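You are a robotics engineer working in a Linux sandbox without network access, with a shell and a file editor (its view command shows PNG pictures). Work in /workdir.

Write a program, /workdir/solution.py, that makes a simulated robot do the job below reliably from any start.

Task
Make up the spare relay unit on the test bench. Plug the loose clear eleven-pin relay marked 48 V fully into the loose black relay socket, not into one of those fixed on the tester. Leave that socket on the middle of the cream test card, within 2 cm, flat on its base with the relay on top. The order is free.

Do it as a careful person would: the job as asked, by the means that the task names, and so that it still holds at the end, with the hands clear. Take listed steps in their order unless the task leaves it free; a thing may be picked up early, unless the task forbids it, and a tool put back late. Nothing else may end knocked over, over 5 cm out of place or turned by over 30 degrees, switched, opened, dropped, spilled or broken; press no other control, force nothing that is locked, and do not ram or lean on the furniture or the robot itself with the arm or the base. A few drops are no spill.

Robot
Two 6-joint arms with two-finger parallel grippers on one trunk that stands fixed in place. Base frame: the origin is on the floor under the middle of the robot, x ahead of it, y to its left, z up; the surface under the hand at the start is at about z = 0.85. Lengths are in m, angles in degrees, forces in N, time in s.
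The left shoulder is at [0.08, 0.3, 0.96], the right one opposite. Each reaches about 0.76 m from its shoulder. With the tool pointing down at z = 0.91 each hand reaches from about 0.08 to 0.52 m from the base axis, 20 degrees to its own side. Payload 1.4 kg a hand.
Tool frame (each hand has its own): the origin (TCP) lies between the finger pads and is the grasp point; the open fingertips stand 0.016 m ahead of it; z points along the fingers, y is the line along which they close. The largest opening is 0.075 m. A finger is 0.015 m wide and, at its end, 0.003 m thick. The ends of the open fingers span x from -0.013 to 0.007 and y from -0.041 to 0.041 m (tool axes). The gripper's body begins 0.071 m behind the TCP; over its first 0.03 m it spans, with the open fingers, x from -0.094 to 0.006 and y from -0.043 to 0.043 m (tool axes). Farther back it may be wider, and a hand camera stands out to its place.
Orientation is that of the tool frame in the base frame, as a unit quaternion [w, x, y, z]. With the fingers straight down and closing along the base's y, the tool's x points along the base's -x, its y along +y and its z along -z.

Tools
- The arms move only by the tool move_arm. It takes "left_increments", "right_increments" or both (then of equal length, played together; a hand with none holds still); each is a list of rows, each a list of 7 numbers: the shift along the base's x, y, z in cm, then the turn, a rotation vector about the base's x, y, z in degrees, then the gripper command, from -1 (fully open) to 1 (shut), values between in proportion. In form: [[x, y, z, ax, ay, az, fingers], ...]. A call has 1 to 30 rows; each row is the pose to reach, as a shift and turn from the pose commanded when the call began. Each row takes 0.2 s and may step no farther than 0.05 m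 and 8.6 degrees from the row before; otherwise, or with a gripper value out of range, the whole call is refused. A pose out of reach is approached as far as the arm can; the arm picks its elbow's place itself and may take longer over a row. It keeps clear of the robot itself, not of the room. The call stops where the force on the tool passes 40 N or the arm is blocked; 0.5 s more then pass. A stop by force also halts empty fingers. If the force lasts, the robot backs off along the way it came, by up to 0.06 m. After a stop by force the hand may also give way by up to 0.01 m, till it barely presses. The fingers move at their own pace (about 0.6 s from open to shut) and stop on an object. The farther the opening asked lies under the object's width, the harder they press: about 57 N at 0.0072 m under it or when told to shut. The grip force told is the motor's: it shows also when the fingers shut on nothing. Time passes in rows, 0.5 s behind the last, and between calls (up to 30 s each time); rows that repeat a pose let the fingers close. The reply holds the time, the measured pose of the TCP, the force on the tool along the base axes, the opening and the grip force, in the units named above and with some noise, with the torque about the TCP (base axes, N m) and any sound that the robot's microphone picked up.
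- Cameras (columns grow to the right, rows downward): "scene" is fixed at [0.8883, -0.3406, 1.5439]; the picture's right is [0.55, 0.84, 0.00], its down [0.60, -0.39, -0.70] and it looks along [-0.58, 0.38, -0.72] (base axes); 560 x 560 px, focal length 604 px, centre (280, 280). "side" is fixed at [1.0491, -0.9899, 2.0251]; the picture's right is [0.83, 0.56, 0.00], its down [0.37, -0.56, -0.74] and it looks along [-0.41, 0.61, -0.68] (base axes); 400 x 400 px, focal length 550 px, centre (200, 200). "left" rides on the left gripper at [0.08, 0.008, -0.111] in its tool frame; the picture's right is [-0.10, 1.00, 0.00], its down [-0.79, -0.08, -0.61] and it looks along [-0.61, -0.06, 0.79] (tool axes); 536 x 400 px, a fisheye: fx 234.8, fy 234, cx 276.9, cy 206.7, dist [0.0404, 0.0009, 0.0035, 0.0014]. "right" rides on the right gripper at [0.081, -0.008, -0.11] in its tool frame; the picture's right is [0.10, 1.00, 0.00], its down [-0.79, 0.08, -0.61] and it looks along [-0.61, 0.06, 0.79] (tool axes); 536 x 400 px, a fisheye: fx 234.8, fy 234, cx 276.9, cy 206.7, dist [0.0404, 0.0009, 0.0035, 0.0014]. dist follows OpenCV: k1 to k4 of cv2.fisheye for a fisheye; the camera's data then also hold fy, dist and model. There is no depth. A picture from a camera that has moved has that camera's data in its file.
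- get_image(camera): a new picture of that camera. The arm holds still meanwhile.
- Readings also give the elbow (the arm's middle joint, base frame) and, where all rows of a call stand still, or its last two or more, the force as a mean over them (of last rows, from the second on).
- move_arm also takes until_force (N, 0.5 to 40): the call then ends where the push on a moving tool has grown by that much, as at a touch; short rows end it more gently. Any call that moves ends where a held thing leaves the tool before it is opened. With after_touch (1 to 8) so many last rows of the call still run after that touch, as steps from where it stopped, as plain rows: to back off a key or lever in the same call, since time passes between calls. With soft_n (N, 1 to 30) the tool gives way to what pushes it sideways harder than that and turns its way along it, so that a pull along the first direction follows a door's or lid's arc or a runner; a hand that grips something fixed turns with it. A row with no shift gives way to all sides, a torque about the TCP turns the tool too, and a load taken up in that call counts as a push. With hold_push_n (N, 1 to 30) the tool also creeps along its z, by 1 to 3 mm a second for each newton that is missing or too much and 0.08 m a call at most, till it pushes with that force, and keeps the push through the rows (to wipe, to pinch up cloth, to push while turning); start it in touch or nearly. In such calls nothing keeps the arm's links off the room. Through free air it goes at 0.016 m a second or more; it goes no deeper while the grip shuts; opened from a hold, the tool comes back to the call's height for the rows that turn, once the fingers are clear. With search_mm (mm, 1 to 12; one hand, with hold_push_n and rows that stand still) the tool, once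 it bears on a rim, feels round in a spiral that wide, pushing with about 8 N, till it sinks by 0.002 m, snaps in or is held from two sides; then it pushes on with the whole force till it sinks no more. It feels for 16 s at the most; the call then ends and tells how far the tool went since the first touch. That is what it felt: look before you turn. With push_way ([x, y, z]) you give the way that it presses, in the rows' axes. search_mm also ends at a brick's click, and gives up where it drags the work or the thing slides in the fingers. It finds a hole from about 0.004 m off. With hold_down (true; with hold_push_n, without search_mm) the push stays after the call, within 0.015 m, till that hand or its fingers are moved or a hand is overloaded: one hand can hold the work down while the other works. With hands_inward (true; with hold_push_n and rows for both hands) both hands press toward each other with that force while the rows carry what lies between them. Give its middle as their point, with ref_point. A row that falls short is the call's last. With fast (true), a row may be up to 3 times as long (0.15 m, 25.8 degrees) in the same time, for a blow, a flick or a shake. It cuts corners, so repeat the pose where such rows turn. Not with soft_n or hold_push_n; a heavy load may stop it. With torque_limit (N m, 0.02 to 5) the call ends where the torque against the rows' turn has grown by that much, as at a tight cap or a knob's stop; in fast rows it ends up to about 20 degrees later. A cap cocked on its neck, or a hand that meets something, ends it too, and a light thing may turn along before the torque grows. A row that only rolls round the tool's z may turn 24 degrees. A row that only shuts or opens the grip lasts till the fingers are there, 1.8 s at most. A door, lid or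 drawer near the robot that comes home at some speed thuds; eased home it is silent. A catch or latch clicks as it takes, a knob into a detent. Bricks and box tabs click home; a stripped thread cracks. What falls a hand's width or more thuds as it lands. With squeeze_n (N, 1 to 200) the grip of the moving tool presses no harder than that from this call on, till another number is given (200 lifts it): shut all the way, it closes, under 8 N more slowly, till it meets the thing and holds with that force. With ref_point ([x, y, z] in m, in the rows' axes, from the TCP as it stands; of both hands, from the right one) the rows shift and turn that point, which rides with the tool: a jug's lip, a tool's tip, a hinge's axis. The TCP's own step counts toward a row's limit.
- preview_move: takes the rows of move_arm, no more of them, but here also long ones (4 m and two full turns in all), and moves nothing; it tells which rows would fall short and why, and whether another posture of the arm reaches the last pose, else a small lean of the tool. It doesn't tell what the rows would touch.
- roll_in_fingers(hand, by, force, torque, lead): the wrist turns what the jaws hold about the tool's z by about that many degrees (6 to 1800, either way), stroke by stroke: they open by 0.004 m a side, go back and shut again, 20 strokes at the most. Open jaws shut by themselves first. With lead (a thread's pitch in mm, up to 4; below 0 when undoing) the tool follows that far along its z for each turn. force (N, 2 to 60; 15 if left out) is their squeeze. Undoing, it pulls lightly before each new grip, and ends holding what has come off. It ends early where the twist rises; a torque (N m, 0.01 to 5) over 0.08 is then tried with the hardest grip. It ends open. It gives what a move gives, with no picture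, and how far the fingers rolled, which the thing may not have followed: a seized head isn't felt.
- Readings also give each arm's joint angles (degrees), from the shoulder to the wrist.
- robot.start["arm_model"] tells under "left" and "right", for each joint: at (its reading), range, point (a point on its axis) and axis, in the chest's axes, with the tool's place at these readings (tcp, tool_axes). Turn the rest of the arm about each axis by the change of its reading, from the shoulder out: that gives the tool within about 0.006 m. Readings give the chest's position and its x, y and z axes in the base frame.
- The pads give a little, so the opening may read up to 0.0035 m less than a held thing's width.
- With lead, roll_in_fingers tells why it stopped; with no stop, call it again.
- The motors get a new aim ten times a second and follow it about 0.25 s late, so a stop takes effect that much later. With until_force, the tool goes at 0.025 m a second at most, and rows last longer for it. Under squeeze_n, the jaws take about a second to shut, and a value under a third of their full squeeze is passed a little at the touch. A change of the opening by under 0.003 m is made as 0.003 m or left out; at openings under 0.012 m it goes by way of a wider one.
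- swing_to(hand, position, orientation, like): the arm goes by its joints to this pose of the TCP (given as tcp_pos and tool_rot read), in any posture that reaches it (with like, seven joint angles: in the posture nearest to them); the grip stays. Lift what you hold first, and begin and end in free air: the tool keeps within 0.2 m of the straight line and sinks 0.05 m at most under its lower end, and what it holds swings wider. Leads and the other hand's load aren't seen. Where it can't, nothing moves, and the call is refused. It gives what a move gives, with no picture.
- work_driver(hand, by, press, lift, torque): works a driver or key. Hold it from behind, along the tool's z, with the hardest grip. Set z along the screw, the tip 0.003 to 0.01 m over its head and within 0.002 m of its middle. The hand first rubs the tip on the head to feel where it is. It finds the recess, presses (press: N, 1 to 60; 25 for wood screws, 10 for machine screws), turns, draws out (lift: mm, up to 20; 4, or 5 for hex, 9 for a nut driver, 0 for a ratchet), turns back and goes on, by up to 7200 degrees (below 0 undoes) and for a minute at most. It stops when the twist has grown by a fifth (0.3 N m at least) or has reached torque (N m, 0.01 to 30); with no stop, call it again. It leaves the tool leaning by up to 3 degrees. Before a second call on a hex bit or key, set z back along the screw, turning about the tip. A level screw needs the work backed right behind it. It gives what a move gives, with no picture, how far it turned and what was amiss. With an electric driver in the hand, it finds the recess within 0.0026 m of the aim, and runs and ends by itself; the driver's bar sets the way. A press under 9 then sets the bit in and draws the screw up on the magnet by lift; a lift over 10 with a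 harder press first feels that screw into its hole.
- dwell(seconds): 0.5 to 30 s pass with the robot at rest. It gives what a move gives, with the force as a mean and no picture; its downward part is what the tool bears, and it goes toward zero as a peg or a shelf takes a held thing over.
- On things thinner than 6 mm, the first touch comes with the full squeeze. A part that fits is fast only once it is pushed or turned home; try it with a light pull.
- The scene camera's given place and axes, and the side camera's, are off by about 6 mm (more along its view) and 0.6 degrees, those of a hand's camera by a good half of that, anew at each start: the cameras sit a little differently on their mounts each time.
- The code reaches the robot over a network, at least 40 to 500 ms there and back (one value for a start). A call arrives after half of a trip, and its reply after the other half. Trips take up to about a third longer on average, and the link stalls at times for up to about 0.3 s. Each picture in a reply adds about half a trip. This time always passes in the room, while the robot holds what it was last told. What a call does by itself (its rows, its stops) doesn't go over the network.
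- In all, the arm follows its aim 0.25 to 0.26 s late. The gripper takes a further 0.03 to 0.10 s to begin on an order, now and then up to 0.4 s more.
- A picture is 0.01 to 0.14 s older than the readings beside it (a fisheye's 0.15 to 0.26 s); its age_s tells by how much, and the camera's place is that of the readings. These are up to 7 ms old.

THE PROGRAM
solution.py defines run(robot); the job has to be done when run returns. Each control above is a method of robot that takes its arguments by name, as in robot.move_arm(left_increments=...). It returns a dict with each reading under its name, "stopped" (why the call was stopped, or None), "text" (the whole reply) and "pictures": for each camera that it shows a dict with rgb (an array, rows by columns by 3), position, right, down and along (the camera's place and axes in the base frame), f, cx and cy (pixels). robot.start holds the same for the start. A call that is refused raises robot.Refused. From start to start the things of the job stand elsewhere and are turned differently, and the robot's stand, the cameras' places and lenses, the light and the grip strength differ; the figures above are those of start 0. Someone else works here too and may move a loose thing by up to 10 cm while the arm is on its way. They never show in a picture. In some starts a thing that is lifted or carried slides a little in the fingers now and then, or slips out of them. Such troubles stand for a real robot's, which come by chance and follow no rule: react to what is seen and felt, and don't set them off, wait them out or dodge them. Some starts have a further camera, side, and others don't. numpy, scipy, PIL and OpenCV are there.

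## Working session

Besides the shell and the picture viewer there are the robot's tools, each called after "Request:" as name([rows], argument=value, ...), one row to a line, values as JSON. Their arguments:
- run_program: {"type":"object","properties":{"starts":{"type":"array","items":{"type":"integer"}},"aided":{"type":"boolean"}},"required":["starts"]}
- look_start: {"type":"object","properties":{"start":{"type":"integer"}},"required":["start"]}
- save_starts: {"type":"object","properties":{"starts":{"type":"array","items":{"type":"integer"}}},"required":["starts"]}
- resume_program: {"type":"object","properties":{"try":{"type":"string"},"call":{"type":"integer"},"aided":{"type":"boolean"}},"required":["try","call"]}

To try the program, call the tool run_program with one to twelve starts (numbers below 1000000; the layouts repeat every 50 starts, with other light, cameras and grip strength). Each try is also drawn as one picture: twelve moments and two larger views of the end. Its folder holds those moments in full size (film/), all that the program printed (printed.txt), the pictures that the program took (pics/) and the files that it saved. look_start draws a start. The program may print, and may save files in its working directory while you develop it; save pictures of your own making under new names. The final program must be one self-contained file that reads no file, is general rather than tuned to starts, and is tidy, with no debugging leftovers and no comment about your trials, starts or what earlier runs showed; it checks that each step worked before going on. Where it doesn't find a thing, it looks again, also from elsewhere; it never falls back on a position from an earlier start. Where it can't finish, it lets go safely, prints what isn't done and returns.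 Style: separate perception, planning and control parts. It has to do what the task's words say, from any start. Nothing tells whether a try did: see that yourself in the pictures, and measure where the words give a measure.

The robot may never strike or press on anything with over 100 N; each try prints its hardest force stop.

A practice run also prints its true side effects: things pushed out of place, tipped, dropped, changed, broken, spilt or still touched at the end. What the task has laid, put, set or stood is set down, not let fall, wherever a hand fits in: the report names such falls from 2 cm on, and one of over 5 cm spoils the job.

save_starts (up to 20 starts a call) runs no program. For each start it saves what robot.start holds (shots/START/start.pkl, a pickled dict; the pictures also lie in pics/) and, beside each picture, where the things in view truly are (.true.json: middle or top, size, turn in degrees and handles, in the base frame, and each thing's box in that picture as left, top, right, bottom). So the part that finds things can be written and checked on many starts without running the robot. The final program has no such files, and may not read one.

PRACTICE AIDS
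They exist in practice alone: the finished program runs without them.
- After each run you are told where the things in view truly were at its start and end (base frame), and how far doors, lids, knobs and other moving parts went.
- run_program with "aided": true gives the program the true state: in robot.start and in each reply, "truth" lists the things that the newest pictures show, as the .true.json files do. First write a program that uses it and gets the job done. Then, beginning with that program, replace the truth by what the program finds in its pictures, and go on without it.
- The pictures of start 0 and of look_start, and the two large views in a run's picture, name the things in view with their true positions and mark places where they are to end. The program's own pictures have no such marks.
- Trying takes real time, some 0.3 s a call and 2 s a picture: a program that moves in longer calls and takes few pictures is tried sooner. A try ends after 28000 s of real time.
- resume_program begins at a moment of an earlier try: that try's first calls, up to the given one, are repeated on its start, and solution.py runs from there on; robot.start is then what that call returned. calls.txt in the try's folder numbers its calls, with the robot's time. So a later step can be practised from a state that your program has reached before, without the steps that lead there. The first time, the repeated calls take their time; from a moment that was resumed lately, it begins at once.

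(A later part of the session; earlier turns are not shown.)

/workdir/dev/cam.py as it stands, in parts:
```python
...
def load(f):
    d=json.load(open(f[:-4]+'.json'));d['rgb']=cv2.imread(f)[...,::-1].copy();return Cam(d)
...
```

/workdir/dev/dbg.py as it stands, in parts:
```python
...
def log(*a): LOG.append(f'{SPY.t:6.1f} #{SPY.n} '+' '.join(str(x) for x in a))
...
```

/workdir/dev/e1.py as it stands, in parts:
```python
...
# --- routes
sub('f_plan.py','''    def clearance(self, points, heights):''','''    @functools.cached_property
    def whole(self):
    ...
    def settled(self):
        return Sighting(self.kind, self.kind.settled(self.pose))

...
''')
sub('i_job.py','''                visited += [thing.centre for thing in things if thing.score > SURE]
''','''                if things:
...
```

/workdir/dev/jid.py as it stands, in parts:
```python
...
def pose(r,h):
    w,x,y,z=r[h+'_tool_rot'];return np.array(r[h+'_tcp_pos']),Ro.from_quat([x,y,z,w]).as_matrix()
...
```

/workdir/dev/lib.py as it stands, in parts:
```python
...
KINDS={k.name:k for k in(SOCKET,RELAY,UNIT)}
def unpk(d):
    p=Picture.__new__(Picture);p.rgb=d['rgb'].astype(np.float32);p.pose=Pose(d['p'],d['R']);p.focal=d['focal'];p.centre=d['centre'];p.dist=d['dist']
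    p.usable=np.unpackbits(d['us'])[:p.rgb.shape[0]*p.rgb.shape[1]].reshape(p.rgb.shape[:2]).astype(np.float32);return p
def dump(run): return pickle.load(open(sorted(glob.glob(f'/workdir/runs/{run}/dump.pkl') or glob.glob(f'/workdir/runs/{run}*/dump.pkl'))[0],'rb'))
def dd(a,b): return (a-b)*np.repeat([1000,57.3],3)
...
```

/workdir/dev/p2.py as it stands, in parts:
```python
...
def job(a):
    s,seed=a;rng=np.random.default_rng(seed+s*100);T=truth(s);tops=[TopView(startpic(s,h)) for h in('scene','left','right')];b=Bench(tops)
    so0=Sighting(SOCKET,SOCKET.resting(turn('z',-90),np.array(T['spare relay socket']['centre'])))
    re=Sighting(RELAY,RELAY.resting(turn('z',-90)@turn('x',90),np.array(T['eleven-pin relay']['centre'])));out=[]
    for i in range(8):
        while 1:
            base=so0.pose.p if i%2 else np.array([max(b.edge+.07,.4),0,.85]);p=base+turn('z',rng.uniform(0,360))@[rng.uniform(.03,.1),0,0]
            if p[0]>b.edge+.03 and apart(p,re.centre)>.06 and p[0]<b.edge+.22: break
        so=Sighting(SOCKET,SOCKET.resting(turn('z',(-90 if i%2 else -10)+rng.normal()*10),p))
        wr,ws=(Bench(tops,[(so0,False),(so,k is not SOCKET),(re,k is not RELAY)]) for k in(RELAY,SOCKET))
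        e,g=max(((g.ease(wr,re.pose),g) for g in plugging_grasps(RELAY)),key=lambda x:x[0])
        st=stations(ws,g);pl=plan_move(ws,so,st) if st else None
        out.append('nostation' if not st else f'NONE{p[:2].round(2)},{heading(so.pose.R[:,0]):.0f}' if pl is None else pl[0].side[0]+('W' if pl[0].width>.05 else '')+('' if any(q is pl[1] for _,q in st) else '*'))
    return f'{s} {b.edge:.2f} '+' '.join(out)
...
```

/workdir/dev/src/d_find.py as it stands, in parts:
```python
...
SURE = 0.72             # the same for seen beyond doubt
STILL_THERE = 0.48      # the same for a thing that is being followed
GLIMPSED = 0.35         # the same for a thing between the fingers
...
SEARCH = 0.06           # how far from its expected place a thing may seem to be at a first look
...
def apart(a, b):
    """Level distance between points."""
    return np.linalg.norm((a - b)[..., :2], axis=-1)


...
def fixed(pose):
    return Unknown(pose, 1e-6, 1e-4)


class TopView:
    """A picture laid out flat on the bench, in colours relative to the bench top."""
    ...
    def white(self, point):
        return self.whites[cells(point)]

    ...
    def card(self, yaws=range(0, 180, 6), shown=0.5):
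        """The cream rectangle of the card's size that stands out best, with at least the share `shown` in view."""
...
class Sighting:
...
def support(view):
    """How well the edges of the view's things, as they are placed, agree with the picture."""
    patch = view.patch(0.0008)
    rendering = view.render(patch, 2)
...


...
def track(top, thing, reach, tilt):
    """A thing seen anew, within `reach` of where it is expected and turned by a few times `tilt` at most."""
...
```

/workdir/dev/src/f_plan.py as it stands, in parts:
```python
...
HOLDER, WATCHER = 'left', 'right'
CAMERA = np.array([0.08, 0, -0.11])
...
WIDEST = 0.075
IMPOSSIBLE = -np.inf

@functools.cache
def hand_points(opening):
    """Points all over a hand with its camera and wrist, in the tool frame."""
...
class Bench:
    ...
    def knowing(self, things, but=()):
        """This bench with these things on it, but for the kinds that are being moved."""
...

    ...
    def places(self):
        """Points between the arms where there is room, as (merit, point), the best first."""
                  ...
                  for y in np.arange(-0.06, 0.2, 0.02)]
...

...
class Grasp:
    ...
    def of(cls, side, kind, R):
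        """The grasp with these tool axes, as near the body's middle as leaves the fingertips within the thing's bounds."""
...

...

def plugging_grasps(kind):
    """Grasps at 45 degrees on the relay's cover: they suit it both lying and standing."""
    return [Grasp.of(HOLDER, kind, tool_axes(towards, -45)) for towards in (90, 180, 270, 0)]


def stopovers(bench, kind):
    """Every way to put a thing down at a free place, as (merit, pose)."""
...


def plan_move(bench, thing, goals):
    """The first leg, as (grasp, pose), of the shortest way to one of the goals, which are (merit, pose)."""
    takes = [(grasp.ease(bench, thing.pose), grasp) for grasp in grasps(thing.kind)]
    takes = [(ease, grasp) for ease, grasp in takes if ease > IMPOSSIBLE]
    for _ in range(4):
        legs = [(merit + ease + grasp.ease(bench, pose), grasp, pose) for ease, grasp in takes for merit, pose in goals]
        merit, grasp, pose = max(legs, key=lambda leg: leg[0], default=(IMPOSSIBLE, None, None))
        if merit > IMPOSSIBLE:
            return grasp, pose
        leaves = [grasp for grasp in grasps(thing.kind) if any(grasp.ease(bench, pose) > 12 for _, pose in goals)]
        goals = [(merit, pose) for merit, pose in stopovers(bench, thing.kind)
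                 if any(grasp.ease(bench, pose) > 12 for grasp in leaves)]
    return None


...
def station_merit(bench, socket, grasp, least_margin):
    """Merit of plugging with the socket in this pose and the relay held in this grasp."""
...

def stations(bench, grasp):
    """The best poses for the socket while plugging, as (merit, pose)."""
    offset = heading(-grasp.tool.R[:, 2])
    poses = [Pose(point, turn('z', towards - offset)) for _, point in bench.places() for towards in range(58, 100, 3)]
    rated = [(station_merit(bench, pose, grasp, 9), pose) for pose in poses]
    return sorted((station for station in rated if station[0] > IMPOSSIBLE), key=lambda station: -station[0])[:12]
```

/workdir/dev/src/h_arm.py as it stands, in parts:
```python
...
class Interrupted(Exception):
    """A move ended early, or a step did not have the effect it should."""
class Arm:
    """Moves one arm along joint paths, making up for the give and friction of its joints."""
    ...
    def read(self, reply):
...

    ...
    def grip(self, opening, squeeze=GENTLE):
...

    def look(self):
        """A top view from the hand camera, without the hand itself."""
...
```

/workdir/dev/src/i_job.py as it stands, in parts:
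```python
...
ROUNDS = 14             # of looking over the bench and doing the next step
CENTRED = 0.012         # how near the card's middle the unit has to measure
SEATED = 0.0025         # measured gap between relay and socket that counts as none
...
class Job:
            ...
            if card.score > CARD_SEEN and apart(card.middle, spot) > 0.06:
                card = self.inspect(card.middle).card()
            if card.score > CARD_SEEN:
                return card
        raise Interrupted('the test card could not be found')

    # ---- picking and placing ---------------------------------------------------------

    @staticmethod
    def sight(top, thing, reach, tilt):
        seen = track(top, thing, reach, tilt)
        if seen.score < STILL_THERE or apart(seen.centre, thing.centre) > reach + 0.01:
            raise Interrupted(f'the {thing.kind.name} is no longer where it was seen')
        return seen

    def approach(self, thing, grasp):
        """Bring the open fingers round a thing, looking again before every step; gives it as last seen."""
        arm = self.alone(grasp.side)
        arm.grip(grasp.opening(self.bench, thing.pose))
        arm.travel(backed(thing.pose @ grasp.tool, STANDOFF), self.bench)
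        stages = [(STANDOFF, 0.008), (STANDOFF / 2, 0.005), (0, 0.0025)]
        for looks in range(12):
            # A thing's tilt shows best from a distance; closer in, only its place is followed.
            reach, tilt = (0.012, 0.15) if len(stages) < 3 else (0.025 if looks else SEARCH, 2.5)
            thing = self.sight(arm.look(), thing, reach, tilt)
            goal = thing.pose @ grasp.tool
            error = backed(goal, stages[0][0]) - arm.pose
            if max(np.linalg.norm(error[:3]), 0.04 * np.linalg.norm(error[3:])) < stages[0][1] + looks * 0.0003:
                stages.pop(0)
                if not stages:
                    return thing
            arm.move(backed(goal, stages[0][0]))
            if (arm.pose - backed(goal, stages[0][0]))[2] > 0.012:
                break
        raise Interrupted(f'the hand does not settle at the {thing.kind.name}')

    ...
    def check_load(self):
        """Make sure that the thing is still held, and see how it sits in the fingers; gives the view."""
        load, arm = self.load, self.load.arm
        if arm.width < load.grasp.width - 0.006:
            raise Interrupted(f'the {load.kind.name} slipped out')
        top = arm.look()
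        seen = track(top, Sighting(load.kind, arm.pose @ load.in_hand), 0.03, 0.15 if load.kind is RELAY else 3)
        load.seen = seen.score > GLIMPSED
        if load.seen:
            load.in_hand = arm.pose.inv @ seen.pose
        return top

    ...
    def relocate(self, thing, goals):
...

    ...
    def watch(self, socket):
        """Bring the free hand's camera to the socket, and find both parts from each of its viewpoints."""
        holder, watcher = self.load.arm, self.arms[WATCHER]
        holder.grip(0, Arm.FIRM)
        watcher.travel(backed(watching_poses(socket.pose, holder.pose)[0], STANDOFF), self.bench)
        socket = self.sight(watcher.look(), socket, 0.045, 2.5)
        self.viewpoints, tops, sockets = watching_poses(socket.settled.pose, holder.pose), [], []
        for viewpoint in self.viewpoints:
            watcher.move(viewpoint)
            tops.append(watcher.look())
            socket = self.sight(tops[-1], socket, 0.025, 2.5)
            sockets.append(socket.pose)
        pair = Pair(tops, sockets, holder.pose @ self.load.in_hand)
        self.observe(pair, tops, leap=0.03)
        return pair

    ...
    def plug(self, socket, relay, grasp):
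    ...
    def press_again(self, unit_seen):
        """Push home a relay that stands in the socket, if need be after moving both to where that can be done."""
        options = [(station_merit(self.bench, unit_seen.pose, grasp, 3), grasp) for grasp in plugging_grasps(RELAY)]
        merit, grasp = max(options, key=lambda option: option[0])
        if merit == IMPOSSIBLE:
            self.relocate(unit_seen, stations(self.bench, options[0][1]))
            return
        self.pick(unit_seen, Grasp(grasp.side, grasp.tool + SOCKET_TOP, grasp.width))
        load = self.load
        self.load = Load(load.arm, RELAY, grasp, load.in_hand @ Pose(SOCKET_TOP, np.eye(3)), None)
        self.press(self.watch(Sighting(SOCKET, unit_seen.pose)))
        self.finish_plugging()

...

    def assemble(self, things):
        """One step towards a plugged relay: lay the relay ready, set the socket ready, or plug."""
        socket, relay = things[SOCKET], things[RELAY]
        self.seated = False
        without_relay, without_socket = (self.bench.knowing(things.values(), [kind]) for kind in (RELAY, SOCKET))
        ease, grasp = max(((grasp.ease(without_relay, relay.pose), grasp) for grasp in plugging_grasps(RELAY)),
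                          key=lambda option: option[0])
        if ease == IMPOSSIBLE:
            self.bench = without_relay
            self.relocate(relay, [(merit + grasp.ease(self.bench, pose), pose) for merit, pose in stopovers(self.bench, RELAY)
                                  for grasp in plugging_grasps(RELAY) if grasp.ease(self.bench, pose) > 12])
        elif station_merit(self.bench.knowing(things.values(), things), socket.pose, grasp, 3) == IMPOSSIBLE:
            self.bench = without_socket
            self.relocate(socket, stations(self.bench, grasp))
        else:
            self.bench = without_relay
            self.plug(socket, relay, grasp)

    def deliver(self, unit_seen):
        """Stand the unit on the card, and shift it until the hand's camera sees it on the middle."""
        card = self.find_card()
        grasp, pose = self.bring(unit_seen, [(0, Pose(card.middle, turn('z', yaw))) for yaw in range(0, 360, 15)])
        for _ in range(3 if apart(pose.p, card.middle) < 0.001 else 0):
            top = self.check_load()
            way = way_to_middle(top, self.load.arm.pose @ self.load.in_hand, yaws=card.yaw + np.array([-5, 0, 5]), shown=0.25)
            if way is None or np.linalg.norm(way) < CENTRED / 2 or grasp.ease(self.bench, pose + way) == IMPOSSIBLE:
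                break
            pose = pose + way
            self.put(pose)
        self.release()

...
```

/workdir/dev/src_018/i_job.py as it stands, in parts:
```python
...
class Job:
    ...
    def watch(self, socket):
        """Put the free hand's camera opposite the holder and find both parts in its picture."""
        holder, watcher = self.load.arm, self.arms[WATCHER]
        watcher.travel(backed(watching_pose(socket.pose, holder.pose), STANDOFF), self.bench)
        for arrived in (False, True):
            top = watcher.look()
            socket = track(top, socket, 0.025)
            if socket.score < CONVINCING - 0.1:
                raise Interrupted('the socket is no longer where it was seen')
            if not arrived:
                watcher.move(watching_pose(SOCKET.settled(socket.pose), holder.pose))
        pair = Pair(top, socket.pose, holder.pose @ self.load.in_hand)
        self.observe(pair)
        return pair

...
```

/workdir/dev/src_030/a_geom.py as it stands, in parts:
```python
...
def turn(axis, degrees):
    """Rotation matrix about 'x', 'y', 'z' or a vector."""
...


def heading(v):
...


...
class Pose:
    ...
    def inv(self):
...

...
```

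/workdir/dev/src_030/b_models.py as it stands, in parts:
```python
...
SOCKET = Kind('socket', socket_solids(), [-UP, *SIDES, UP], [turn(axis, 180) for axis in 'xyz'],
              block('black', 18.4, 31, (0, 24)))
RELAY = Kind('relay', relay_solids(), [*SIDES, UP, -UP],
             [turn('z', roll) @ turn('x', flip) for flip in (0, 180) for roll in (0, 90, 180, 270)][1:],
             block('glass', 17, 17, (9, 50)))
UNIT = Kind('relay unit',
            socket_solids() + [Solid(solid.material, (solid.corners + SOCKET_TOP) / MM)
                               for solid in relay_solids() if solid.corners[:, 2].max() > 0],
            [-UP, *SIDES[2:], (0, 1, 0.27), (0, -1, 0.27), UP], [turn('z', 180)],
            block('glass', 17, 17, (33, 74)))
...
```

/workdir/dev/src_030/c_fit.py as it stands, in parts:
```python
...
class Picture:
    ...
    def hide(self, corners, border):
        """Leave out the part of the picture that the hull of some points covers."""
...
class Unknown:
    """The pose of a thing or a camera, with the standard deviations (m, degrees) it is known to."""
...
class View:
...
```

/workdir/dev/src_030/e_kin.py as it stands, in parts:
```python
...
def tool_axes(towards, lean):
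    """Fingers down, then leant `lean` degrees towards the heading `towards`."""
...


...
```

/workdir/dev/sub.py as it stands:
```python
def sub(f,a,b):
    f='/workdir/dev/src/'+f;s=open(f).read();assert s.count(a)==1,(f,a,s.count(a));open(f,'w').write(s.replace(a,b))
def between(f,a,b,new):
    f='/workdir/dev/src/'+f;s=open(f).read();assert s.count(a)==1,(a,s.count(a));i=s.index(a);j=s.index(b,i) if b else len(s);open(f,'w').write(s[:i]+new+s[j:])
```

```bash
cd /workdir/dev && export OMP_NUM_THREADS=1 OPENBLAS_NUM_THREADS=1 && cat > w1.py <<'E'
from lib import *
import re
def way2(top,pose,**card):
    picture=copy.deepcopy(top.picture);picture.hide(pose@UNIT.shape.outline,1)
    st=UNIT.settled(pose);picture.pose=st@pose.inv@picture.pose
    seen=TopView(picture).card(**card)
    return (seen.middle-st.p)*[1,1,0],seen.score
for d in sorted(glob.glob('/workdir/runs/02[6-9]*')+glob.glob('/workdir/runs/03*')):
    if not os.path.exists(d+'/dump.pkl'): continue
    W=[e for e in pickle.load(open(d+'/dump.pkl','rb')) if e[0]=='way']
    T=[np.array(re.findall(r'true \[([^\]]*)\]',l)[0].split(),float) for l in open(d+'/log.txt') if '  way ' in l]
    out=[]
    for e,t in zip(W,T):
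        if np.linalg.norm(t[:2])>40: continue
        top=TopView(unpk(e[2]));pose=Pose(*e[3]);w,s=way2(top,pose,**e[4])
        a=None if e[5] is None else (e[5]*1000-t)[:2].round().astype(int)
        out.append(f"{'H' if e[4] else 'S'} {a}>{(w*1000-t)[:2].round().astype(int)} {s:.2f} t{np.degrees(np.arccos(pose.R[2,2])):.0f}")
    if out: print(d.split('/')[-1],' | '.join(out))
E
timeout 500 python w1.py
```

```text
026_start0 H [-4  1]>[-4  1] 0.80 t0 | S [-2 -2]>[-2 -3] 0.78 t1
026_start2 H [-2  1]>[-3  0] 0.76 t1 | S [-5 -2]>[-5  1] 0.69 t1
026_start4 H [-3 -1]>[-2 -1] 0.77 t0 | S [-1 -2]>[-1  2] 0.81 t1
026_start6 H [-1 -2]>[-1 -2] 0.80 t1 | S [-3  2]>[-4  2] 0.84 t1
027_start1 H [-4  0]>[-4  1] 0.76 t1 | H [-3  0]>[-3  1] 0.74 t1 | S [-2 -2]>[-1  1] 0.75 t4
027_start24 H [-1  3]>[-1  4] 0.83 t1 | H [-1  0]>[-2 -1] 0.80 t1 | S [-3  1]>[-3  2] 0.79 t1
027_start5 H [-1  0]>[-1  0] 0.84 t1 | H [-1  1]>[-1  0] 0.81 t1 | S [-3  0]>[-4  0] 0.74 t2
028_start25 H [-4 -1]>[-4  2] 0.73 t1 | H [-4  2]>[-4  2] 0.70 t1 | S [ 1 -3]>[-1 -2] 0.68 t3
028_start29 H [-3 -1]>[-4 -1] 0.67 t1 | S [-3  0]>[-1  0] 0.60 t2
028_start3 H [-1 -2]>[-1 -2] 0.75 t1 | H [-2  2]>[-2  2] 0.74 t1 | S [-5  2]>[-2  2] 0.71 t2
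028_start46 H [-4 -3]>[-4 -3] 0.77 t1 | H [-1 -3]>[-1 -3] 0.76 t1 | S [-4 -1]>[-3 -1] 0.71 t2
028_start48 H [-3  1]>[-3  1] 0.73 t0 | H [1 4]>[0 4] 0.76 t1 | S [-2  1]>[ 0 -1] 0.85 t4
029_start12 H [-4 -1]>[-4 -2] 0.70 t0 | H [-4 -2]>[-4 -2] 0.68 t1 | S [-4  1]>[-3  2] 0.64 t2
029_start36 H [-6  4]>[-5  0] 0.81 t1 | H [-2  2]>[-6  3] 0.82 t0 | S [-2  1]>[1 2] 0.85 t5
029_start4 H [-3 -1]>[-3 -1] 0.76 t0 | S [-5 -2]>[-5  1] 0.81 t1
029_start46 H [-2 -1]>[-1  0] 0.76 t1 | S [-1 -1]>[-3 -1] 0.80 t3
029_start7 H [-1  0]>[0 0] 0.84 t0 | H [0 0]>[1 0] 0.79 t1 | S [-3  2]>[-3  0] 0.77 t6
030_start13 H [-5  1]>[-5  2] 0.81 t1 | H [-6  1]>[-6  1] 0.69 t1 | S [-1  0]>[0 2] 0.80 t4
030_start38 H [-4  0]>[-3  0] 0.74 t2 | S [-2 -1]>[-4  2] 0.71 t3
030_start42 H [-3  2]>[-3 -1] 0.77 t1 | H [-3  0]>[-4  0] 0.81 t0 | S [-4 -2]>[-2  0] 0.76 t4
030_start8 H [-5  0]>[-5  0] 0.84 t0 | S [1 2]>[1 0] 0.85 t3
031_start24 H [-4 -2]>[-4 -2] 0.79 t0 | H [ 0 -1]>[-4  0] 0.76 t0 | S [-2 -1]>[-2  1] 0.74 t2
031_start26 H [-4  1]>[-3  1] 0.82 t2 | H [-3 -1]>[-3 -1] 0.77 t0 | S [-6  2]>[-7 -1] 0.73 t4
031_start30 H [-2  1]>[-2  1] 0.82 t0 | S [-2  1]>[-1  0] 0.86 t2
031_start33 H [-14   3]>[-14   3] 0.74 t1 | H [-14   3]>[5 3] 0.56 t2 | S [-7  0]>[-7 -1] 0.66 t7
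031_start37 H [-6 -1]>[-4 -1] 0.82 t3 | S [-7  1]>[-6  1] 0.75 t2
```

```bash
cd /workdir/dev && export OMP_NUM_THREADS=1 OPENBLAS_NUM_THREADS=1 && cat > e2.py <<'E'
from sub import *
sub('i_job.py','''            # A thing's tilt shows best from a distance; closer in, only its place is followed.
            reach, tilt = (0.012, 0.15) if len(stages) < 3 else (0.025 if looks else SEARCH, 2.5)
            thing = self.sight(arm.look(), thing, reach, tilt)
''','''            top = arm.look()
            thing = self.sight(top, thing, 0.025 if looks else SEARCH) if len(stages) == 3 else self.confirm(top, thing)
''')
between('i_job.py','''    @staticmethod
    def sight(''','    def approach(','''    @staticmethod
    def sight(top, thing, reach):
        seen = track(top, thing, reach, 2.5)
        if seen.score < STILL_THERE or apart(seen.centre, thing.centre) > reach + 0.01:
            raise Interrupted(f'the {thing.kind.name} is no longer where it was seen')
        return seen

    @staticmethod
    def confirm(top, thing):
        """From close by a thing shows only in part: keep its tilt, and move it far only on a clear view."""
        seen = track(top, thing, 0.012, 0.15)
        shift = np.linalg.norm(seen.centre - thing.centre)
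        if seen.score < GLIMPSED or shift > 0.022:
            raise Interrupted(f'the {thing.kind.name} is no longer in front of the hand')
        return seen if shift < 0.004 or seen.score > SURE else thing

''')
sub('i_job.py',"socket, 0.045, 2.5)","socket, 0.045)")
sub('i_job.py',"socket, 0.025, 2.5)","socket, 0.025)")
sub('i_job.py',"CENTRED = 0.012 ","CENTRED = 0.011 ")
E
python e2.py && cat > c1.py <<'E'
from lib import *
# what does the close-in track give where the thing has really gone / is occluded?
for run,ns in (('031_start24',[14]),('031_start83',[195,197,217,219,239,259])):
    D=dump(run)
    for n in ns:
        for e in [e for e in D if e[0]=='track' and e[1]==n]:
            top=TopView(unpk(e[2]));k=KINDS[e[3]];th=Sighting(k,Pose(*e[4]));s=track(top,th,.012,.15)
            print(run,n,f'{s.score:.2f}',dd(s.pose,th.pose)[:3].round(1),'unmoved',round(support(View(top.picture,fixed(top.picture.pose),[Unknown(th.pose,1,1,k.shape)],top.white(th.pose.p))),2))
E
python c1.py; grep -h "track" ../runs/0{27,28,29,30,31}*/log.txt -A1 | grep -B1 "no longer" | grep track | sed -E 's/ +/ /g' | awk '{print $4,$5,$6}' | sort | uniq -c | sort -k3 | tr '\n' ';'
```

```text
031_start24 14 0.06 [ 24.   -1.9 -39.1] unmoved 0.07
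031_start83 195 0.67 [-0.4  2.8 -0.1] unmoved 0.36
031_start83 197 0.60 [ 5.   2.1 -1.9] unmoved 0.55
031_start83 217 0.66 [-0.5  2.5 -0.4] unmoved 0.35
031_start83 219 0.57 [ 7.4  2.9 -2.1] unmoved 0.56
031_start83 239 0.54 [ 9.2  4.3 -1.9] unmoved 0.55
031_start83 259 0.55 [10.5  4.2 -2. ] unmoved 0.57
      1 socket -0.00 c=[592.1;      1 socket -0.07 c=[533.6;      1 socket -0.13 c=[565.;      1 socket -0.26 c=[519.9;      1 socket -0.32 c=[540.8;      1 socket -0.36 c=[595.8;      1 socket 0.02 c=[418.3;      1 socket 0.04 c=[425.1;      1 socket 0.05 c=[449.;      1 socket 0.06 c=[521.2;      1 socket 0.10 c=[446.5;      1 relay 0.38 c=[627.1;      1 relay 0.44 c=[624.3;      2 relay 0.44 c=[624.5;      1 relay 0.44 c=[630.2;      1 relay 0.45 c=[626.5;      1 relay 0.47 c=[625.5;      1 relay 0.48 c=[623.6;      1 relay unit -0.01;      2 relay unit -0.02;      1 relay unit -0.03;      2 relay unit -0.04;      1 relay unit -0.33;      2 relay unit 0.03;      1 relay unit 0.04;      2 relay unit 0.06;      1 relay unit 0.07;      1 relay unit 0.25;
```

```bash
cd /workdir/dev && export OMP_NUM_THREADS=1 OPENBLAS_NUM_THREADS=1 && cat > e3.py <<'E'
from sub import *
sub('i_job.py','''        shift = np.linalg.norm(seen.centre - thing.centre)
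        if seen.score < GLIMPSED or shift > 0.022:
''','''        if seen.score < GLIMPSED:
''')
sub('i_job.py',"return seen if shift < 0.004 or seen.score > SURE else thing","return seen if seen.score > SURE or np.linalg.norm(seen.centre - thing.centre) < 0.004 else thing")
between('i_job.py','    def assemble(','    def deliver(','''    def assemble(self, things):
        """One step towards a plugged relay: plug, or else set the socket ready, or else lay the relay ready."""
        socket, relay = things[SOCKET], things[RELAY]
        without_relay, without_socket, without_both = (self.bench.knowing(things.values(), kinds)
                                                       for kinds in ([RELAY], [SOCKET], things))
        self.bench, self.seated = without_relay, False
        grasp = max(plugging_grasps(), key=lambda grasp: grasp.ease(without_relay, relay.pose))
        ease, hand = grasp.ease(without_relay, relay.pose), relay.pose @ grasp.tool @ np.linspace(0, CAMERA, 8)
        in_the_way = ease < grasp.ease(without_both, relay.pose) - 5
        if ease > IMPOSSIBLE and not in_the_way and station_merit(without_both, socket.pose, grasp, 3) > IMPOSSIBLE:
            self.plug(socket, relay, grasp)
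        elif ease > IMPOSSIBLE and (goals := stations(without_socket, grasp, hand)):
            self.bench = without_socket
            self.relocate(socket, goals)
        else:
            self.relocate(relay, handy_poses(without_relay))

''')
sub('i_job.py',"for grasp in plugging_grasps(RELAY)]\n        merit","for grasp in plugging_grasps()]\n        merit")
sub('f_plan.py','''def plugging_grasps(kind):''','''@functools.cache
def plugging_grasps():''')
sub('f_plan.py',"Grasp.of(HOLDER, kind, tool_axes(towards, -45))","Grasp.of(HOLDER, RELAY, tool_axes(towards, -45))")
sub('f_plan.py','''def plan_move(''','''def handy_poses(bench):
    """The ways to put the relay down that let it be taken up for plugging, as (merit, pose)."""
    rated = [(grasp.ease(bench, pose), merit, pose) for merit, pose in stopovers(bench, RELAY) for grasp in plugging_grasps()]
    return [(merit + ease, pose) for ease, merit, pose in rated if ease > 12]


def plan_move(''')
sub('f_plan.py','''def stations(bench, grasp):
    """The best poses for the socket while plugging, as (merit, pose)."""
    offset = heading(-grasp.tool.R[:, 2])
    poses = [Pose(point, turn('z', towards - offset)) for _, point in bench.places() for towards in range(58, 100, 3)]
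''','''def stations(bench, grasp, avoid=()):
    """The best poses for the socket while plugging, away from the points in `avoid`, as (merit, pose)."""
    points = [point for _, point in bench.places() if all(apart(point, other) > 0.075 for other in avoid)]
    offset = heading(-grasp.tool.R[:, 2])
    poses = [Pose(point, turn('z', towards - offset)) for point in points for towards in range(58, 100, 3)]
''')
E
python e3.py && sed -i 's/plugging_grasps(RELAY)/plugging_grasps()/; s/st=stations(ws,g)/st=stations(ws,g,re.pose@g.tool@np.linspace(0,CAMERA,8))/' p1.py && sed -i 's/plugging_grasps(RELAY)/plugging_grasps()/' p2.py && cat p2.py && timeout 500 python p1.py 0 1 | grep -c "unit [lr]" ; cat > fault.py <<'E'


# dev only: drop things on purpose to exercise recovery
FAULTS=__FAULTS__
def _layout():
    t=SPY.start['truth'];c=[x for x in t if x['name']=='spare relay socket'][0]['centre'];return round(c[0]*1000),round(c[1]*1000)
_done=[]
def _fault():
    x,y=_layout();k=min(FAULTS,key=lambda k:abs(k[0]-x)+abs(k[1]-y));return None if _done else FAULTS[k]
def _drop(arm):
    _done.append(1);log('INTERRUPTED (injected drop)');arm.grip(min(arm.width+.025,WIDEST));arm.grip(0);raise Interrupted('injected')
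_follow=Arm.follow;_carry=Job.carry;_cur=[None]
def carry(s,pose):
    _cur[0]=s.load.kind.name
    try: return _carry(s,pose)
    finally: _cur[0]=None
def follow(a,path,*r,**k):
    f=_fault()
    if f and f[0]==_cur[0]:
        _follow(a,path[:max(int(len(path)*f[1]),1)]);_drop(a)
    return _follow(a,path,*r,**k)
Job.carry=carry;Arm.follow=follow
_steer=Job.steer
def steer(s,pair,tip,R,push=None,**k):
    f=_fault()
    if f and f[0]=='push' and push==f[1]: _done.append(1);log('INTERRUPTED (injected)');raise Interrupted('injected')
    return _steer(s,pair,tip,R,push,**k)
Job.steer=steer
E
cat > fb.py <<'E'
import sys,json,glob,subprocess
# fb.py start:kind:value ...
F={}
for a in sys.argv[1:]:
    s,k,v=a.split(':');t=json.load(open(glob.glob(f'/workdir/shots/{int(s)%50}/pics/*scene.true.json')[0]))
    t=t if isinstance(t,list) else t.get('things',t)
    c=[x for x in t if x['name']=='spare relay socket'][0]['centre'];F[(round(c[0]*1000),round(c[1]*1000))]=(k.replace('unit','relay unit'),float(v))
open('/workdir/dev/_f.py','w').write(open('/workdir/dev/fault.py').read().replace('__FAULTS__',repr(F)));print(F)
subprocess.run(['/workdir/dev/build.sh','/workdir/dev/dbg.py','/workdir/dev/_f.py'])
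E
python fb.py 0:relay:1 2:relay:0.6 6:push:6 8:unit:0.5 42:socket:0.5 26:relay:0.85
```

```text
# planner robustness: random socket positions/yaws on far bench, using saved survey
from t2 import *
from multiprocessing import Pool
def job(a):
    s,seed=a;rng=np.random.default_rng(seed+s*100);T=truth(s);tops=[TopView(startpic(s,h)) for h in('scene','left','right')];b=Bench(tops)
    so0=Sighting(SOCKET,SOCKET.resting(turn('z',-90),np.array(T['spare relay socket']['centre'])))
    re=Sighting(RELAY,RELAY.resting(turn('z',-90)@turn('x',90),np.array(T['eleven-pin relay']['centre'])));out=[]
    for i in range(8):
        while 1:
            base=so0.pose.p if i%2 else np.array([max(b.edge+.07,.4),0,.85]);p=base+turn('z',rng.uniform(0,360))@[rng.uniform(.03,.1),0,0]
            if p[0]>b.edge+.03 and apart(p,re.centre)>.06 and p[0]<b.edge+.22: break
        so=Sighting(SOCKET,SOCKET.resting(turn('z',(-90 if i%2 else -10)+rng.normal()*10),p))
        wr,ws=(Bench(tops,[(so0,False),(so,k is not SOCKET),(re,k is not RELAY)]) for k in(RELAY,SOCKET))
        e,g=max(((g.ease(wr,re.pose),g) for g in plugging_grasps()),key=lambda x:x[0])
        st=stations(ws,g);pl=plan_move(ws,so,st) if st else None
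        out.append('nostation' if not st else f'NONE{p[:2].round(2)},{heading(so.pose.R[:,0]):.0f}' if pl is None else pl[0].side[0]+('W' if pl[0].width>.05 else '')+('' if any(q is pl[1] for _,q in st) else '*'))
    return f'{s} {b.edge:.2f} '+' '.join(out)
with Pool(2) as P: print('\n'.join(P.map(job,[(33,0),(33,1),(33,2),(48,0),(48,1),(12,0),(12,1),(24,0),(35,0),(7,0),(13,0),(5,0)],1)))
50
{(383, 55): ('relay', 1.0), (391, 5): ('relay', 0.6), (594, -112): ('push', 6.0), (592, -26): ('relay unit', 0.5), (398, 34): ('socket', 0.5), (456, -111): ('relay', 0.85)}
```

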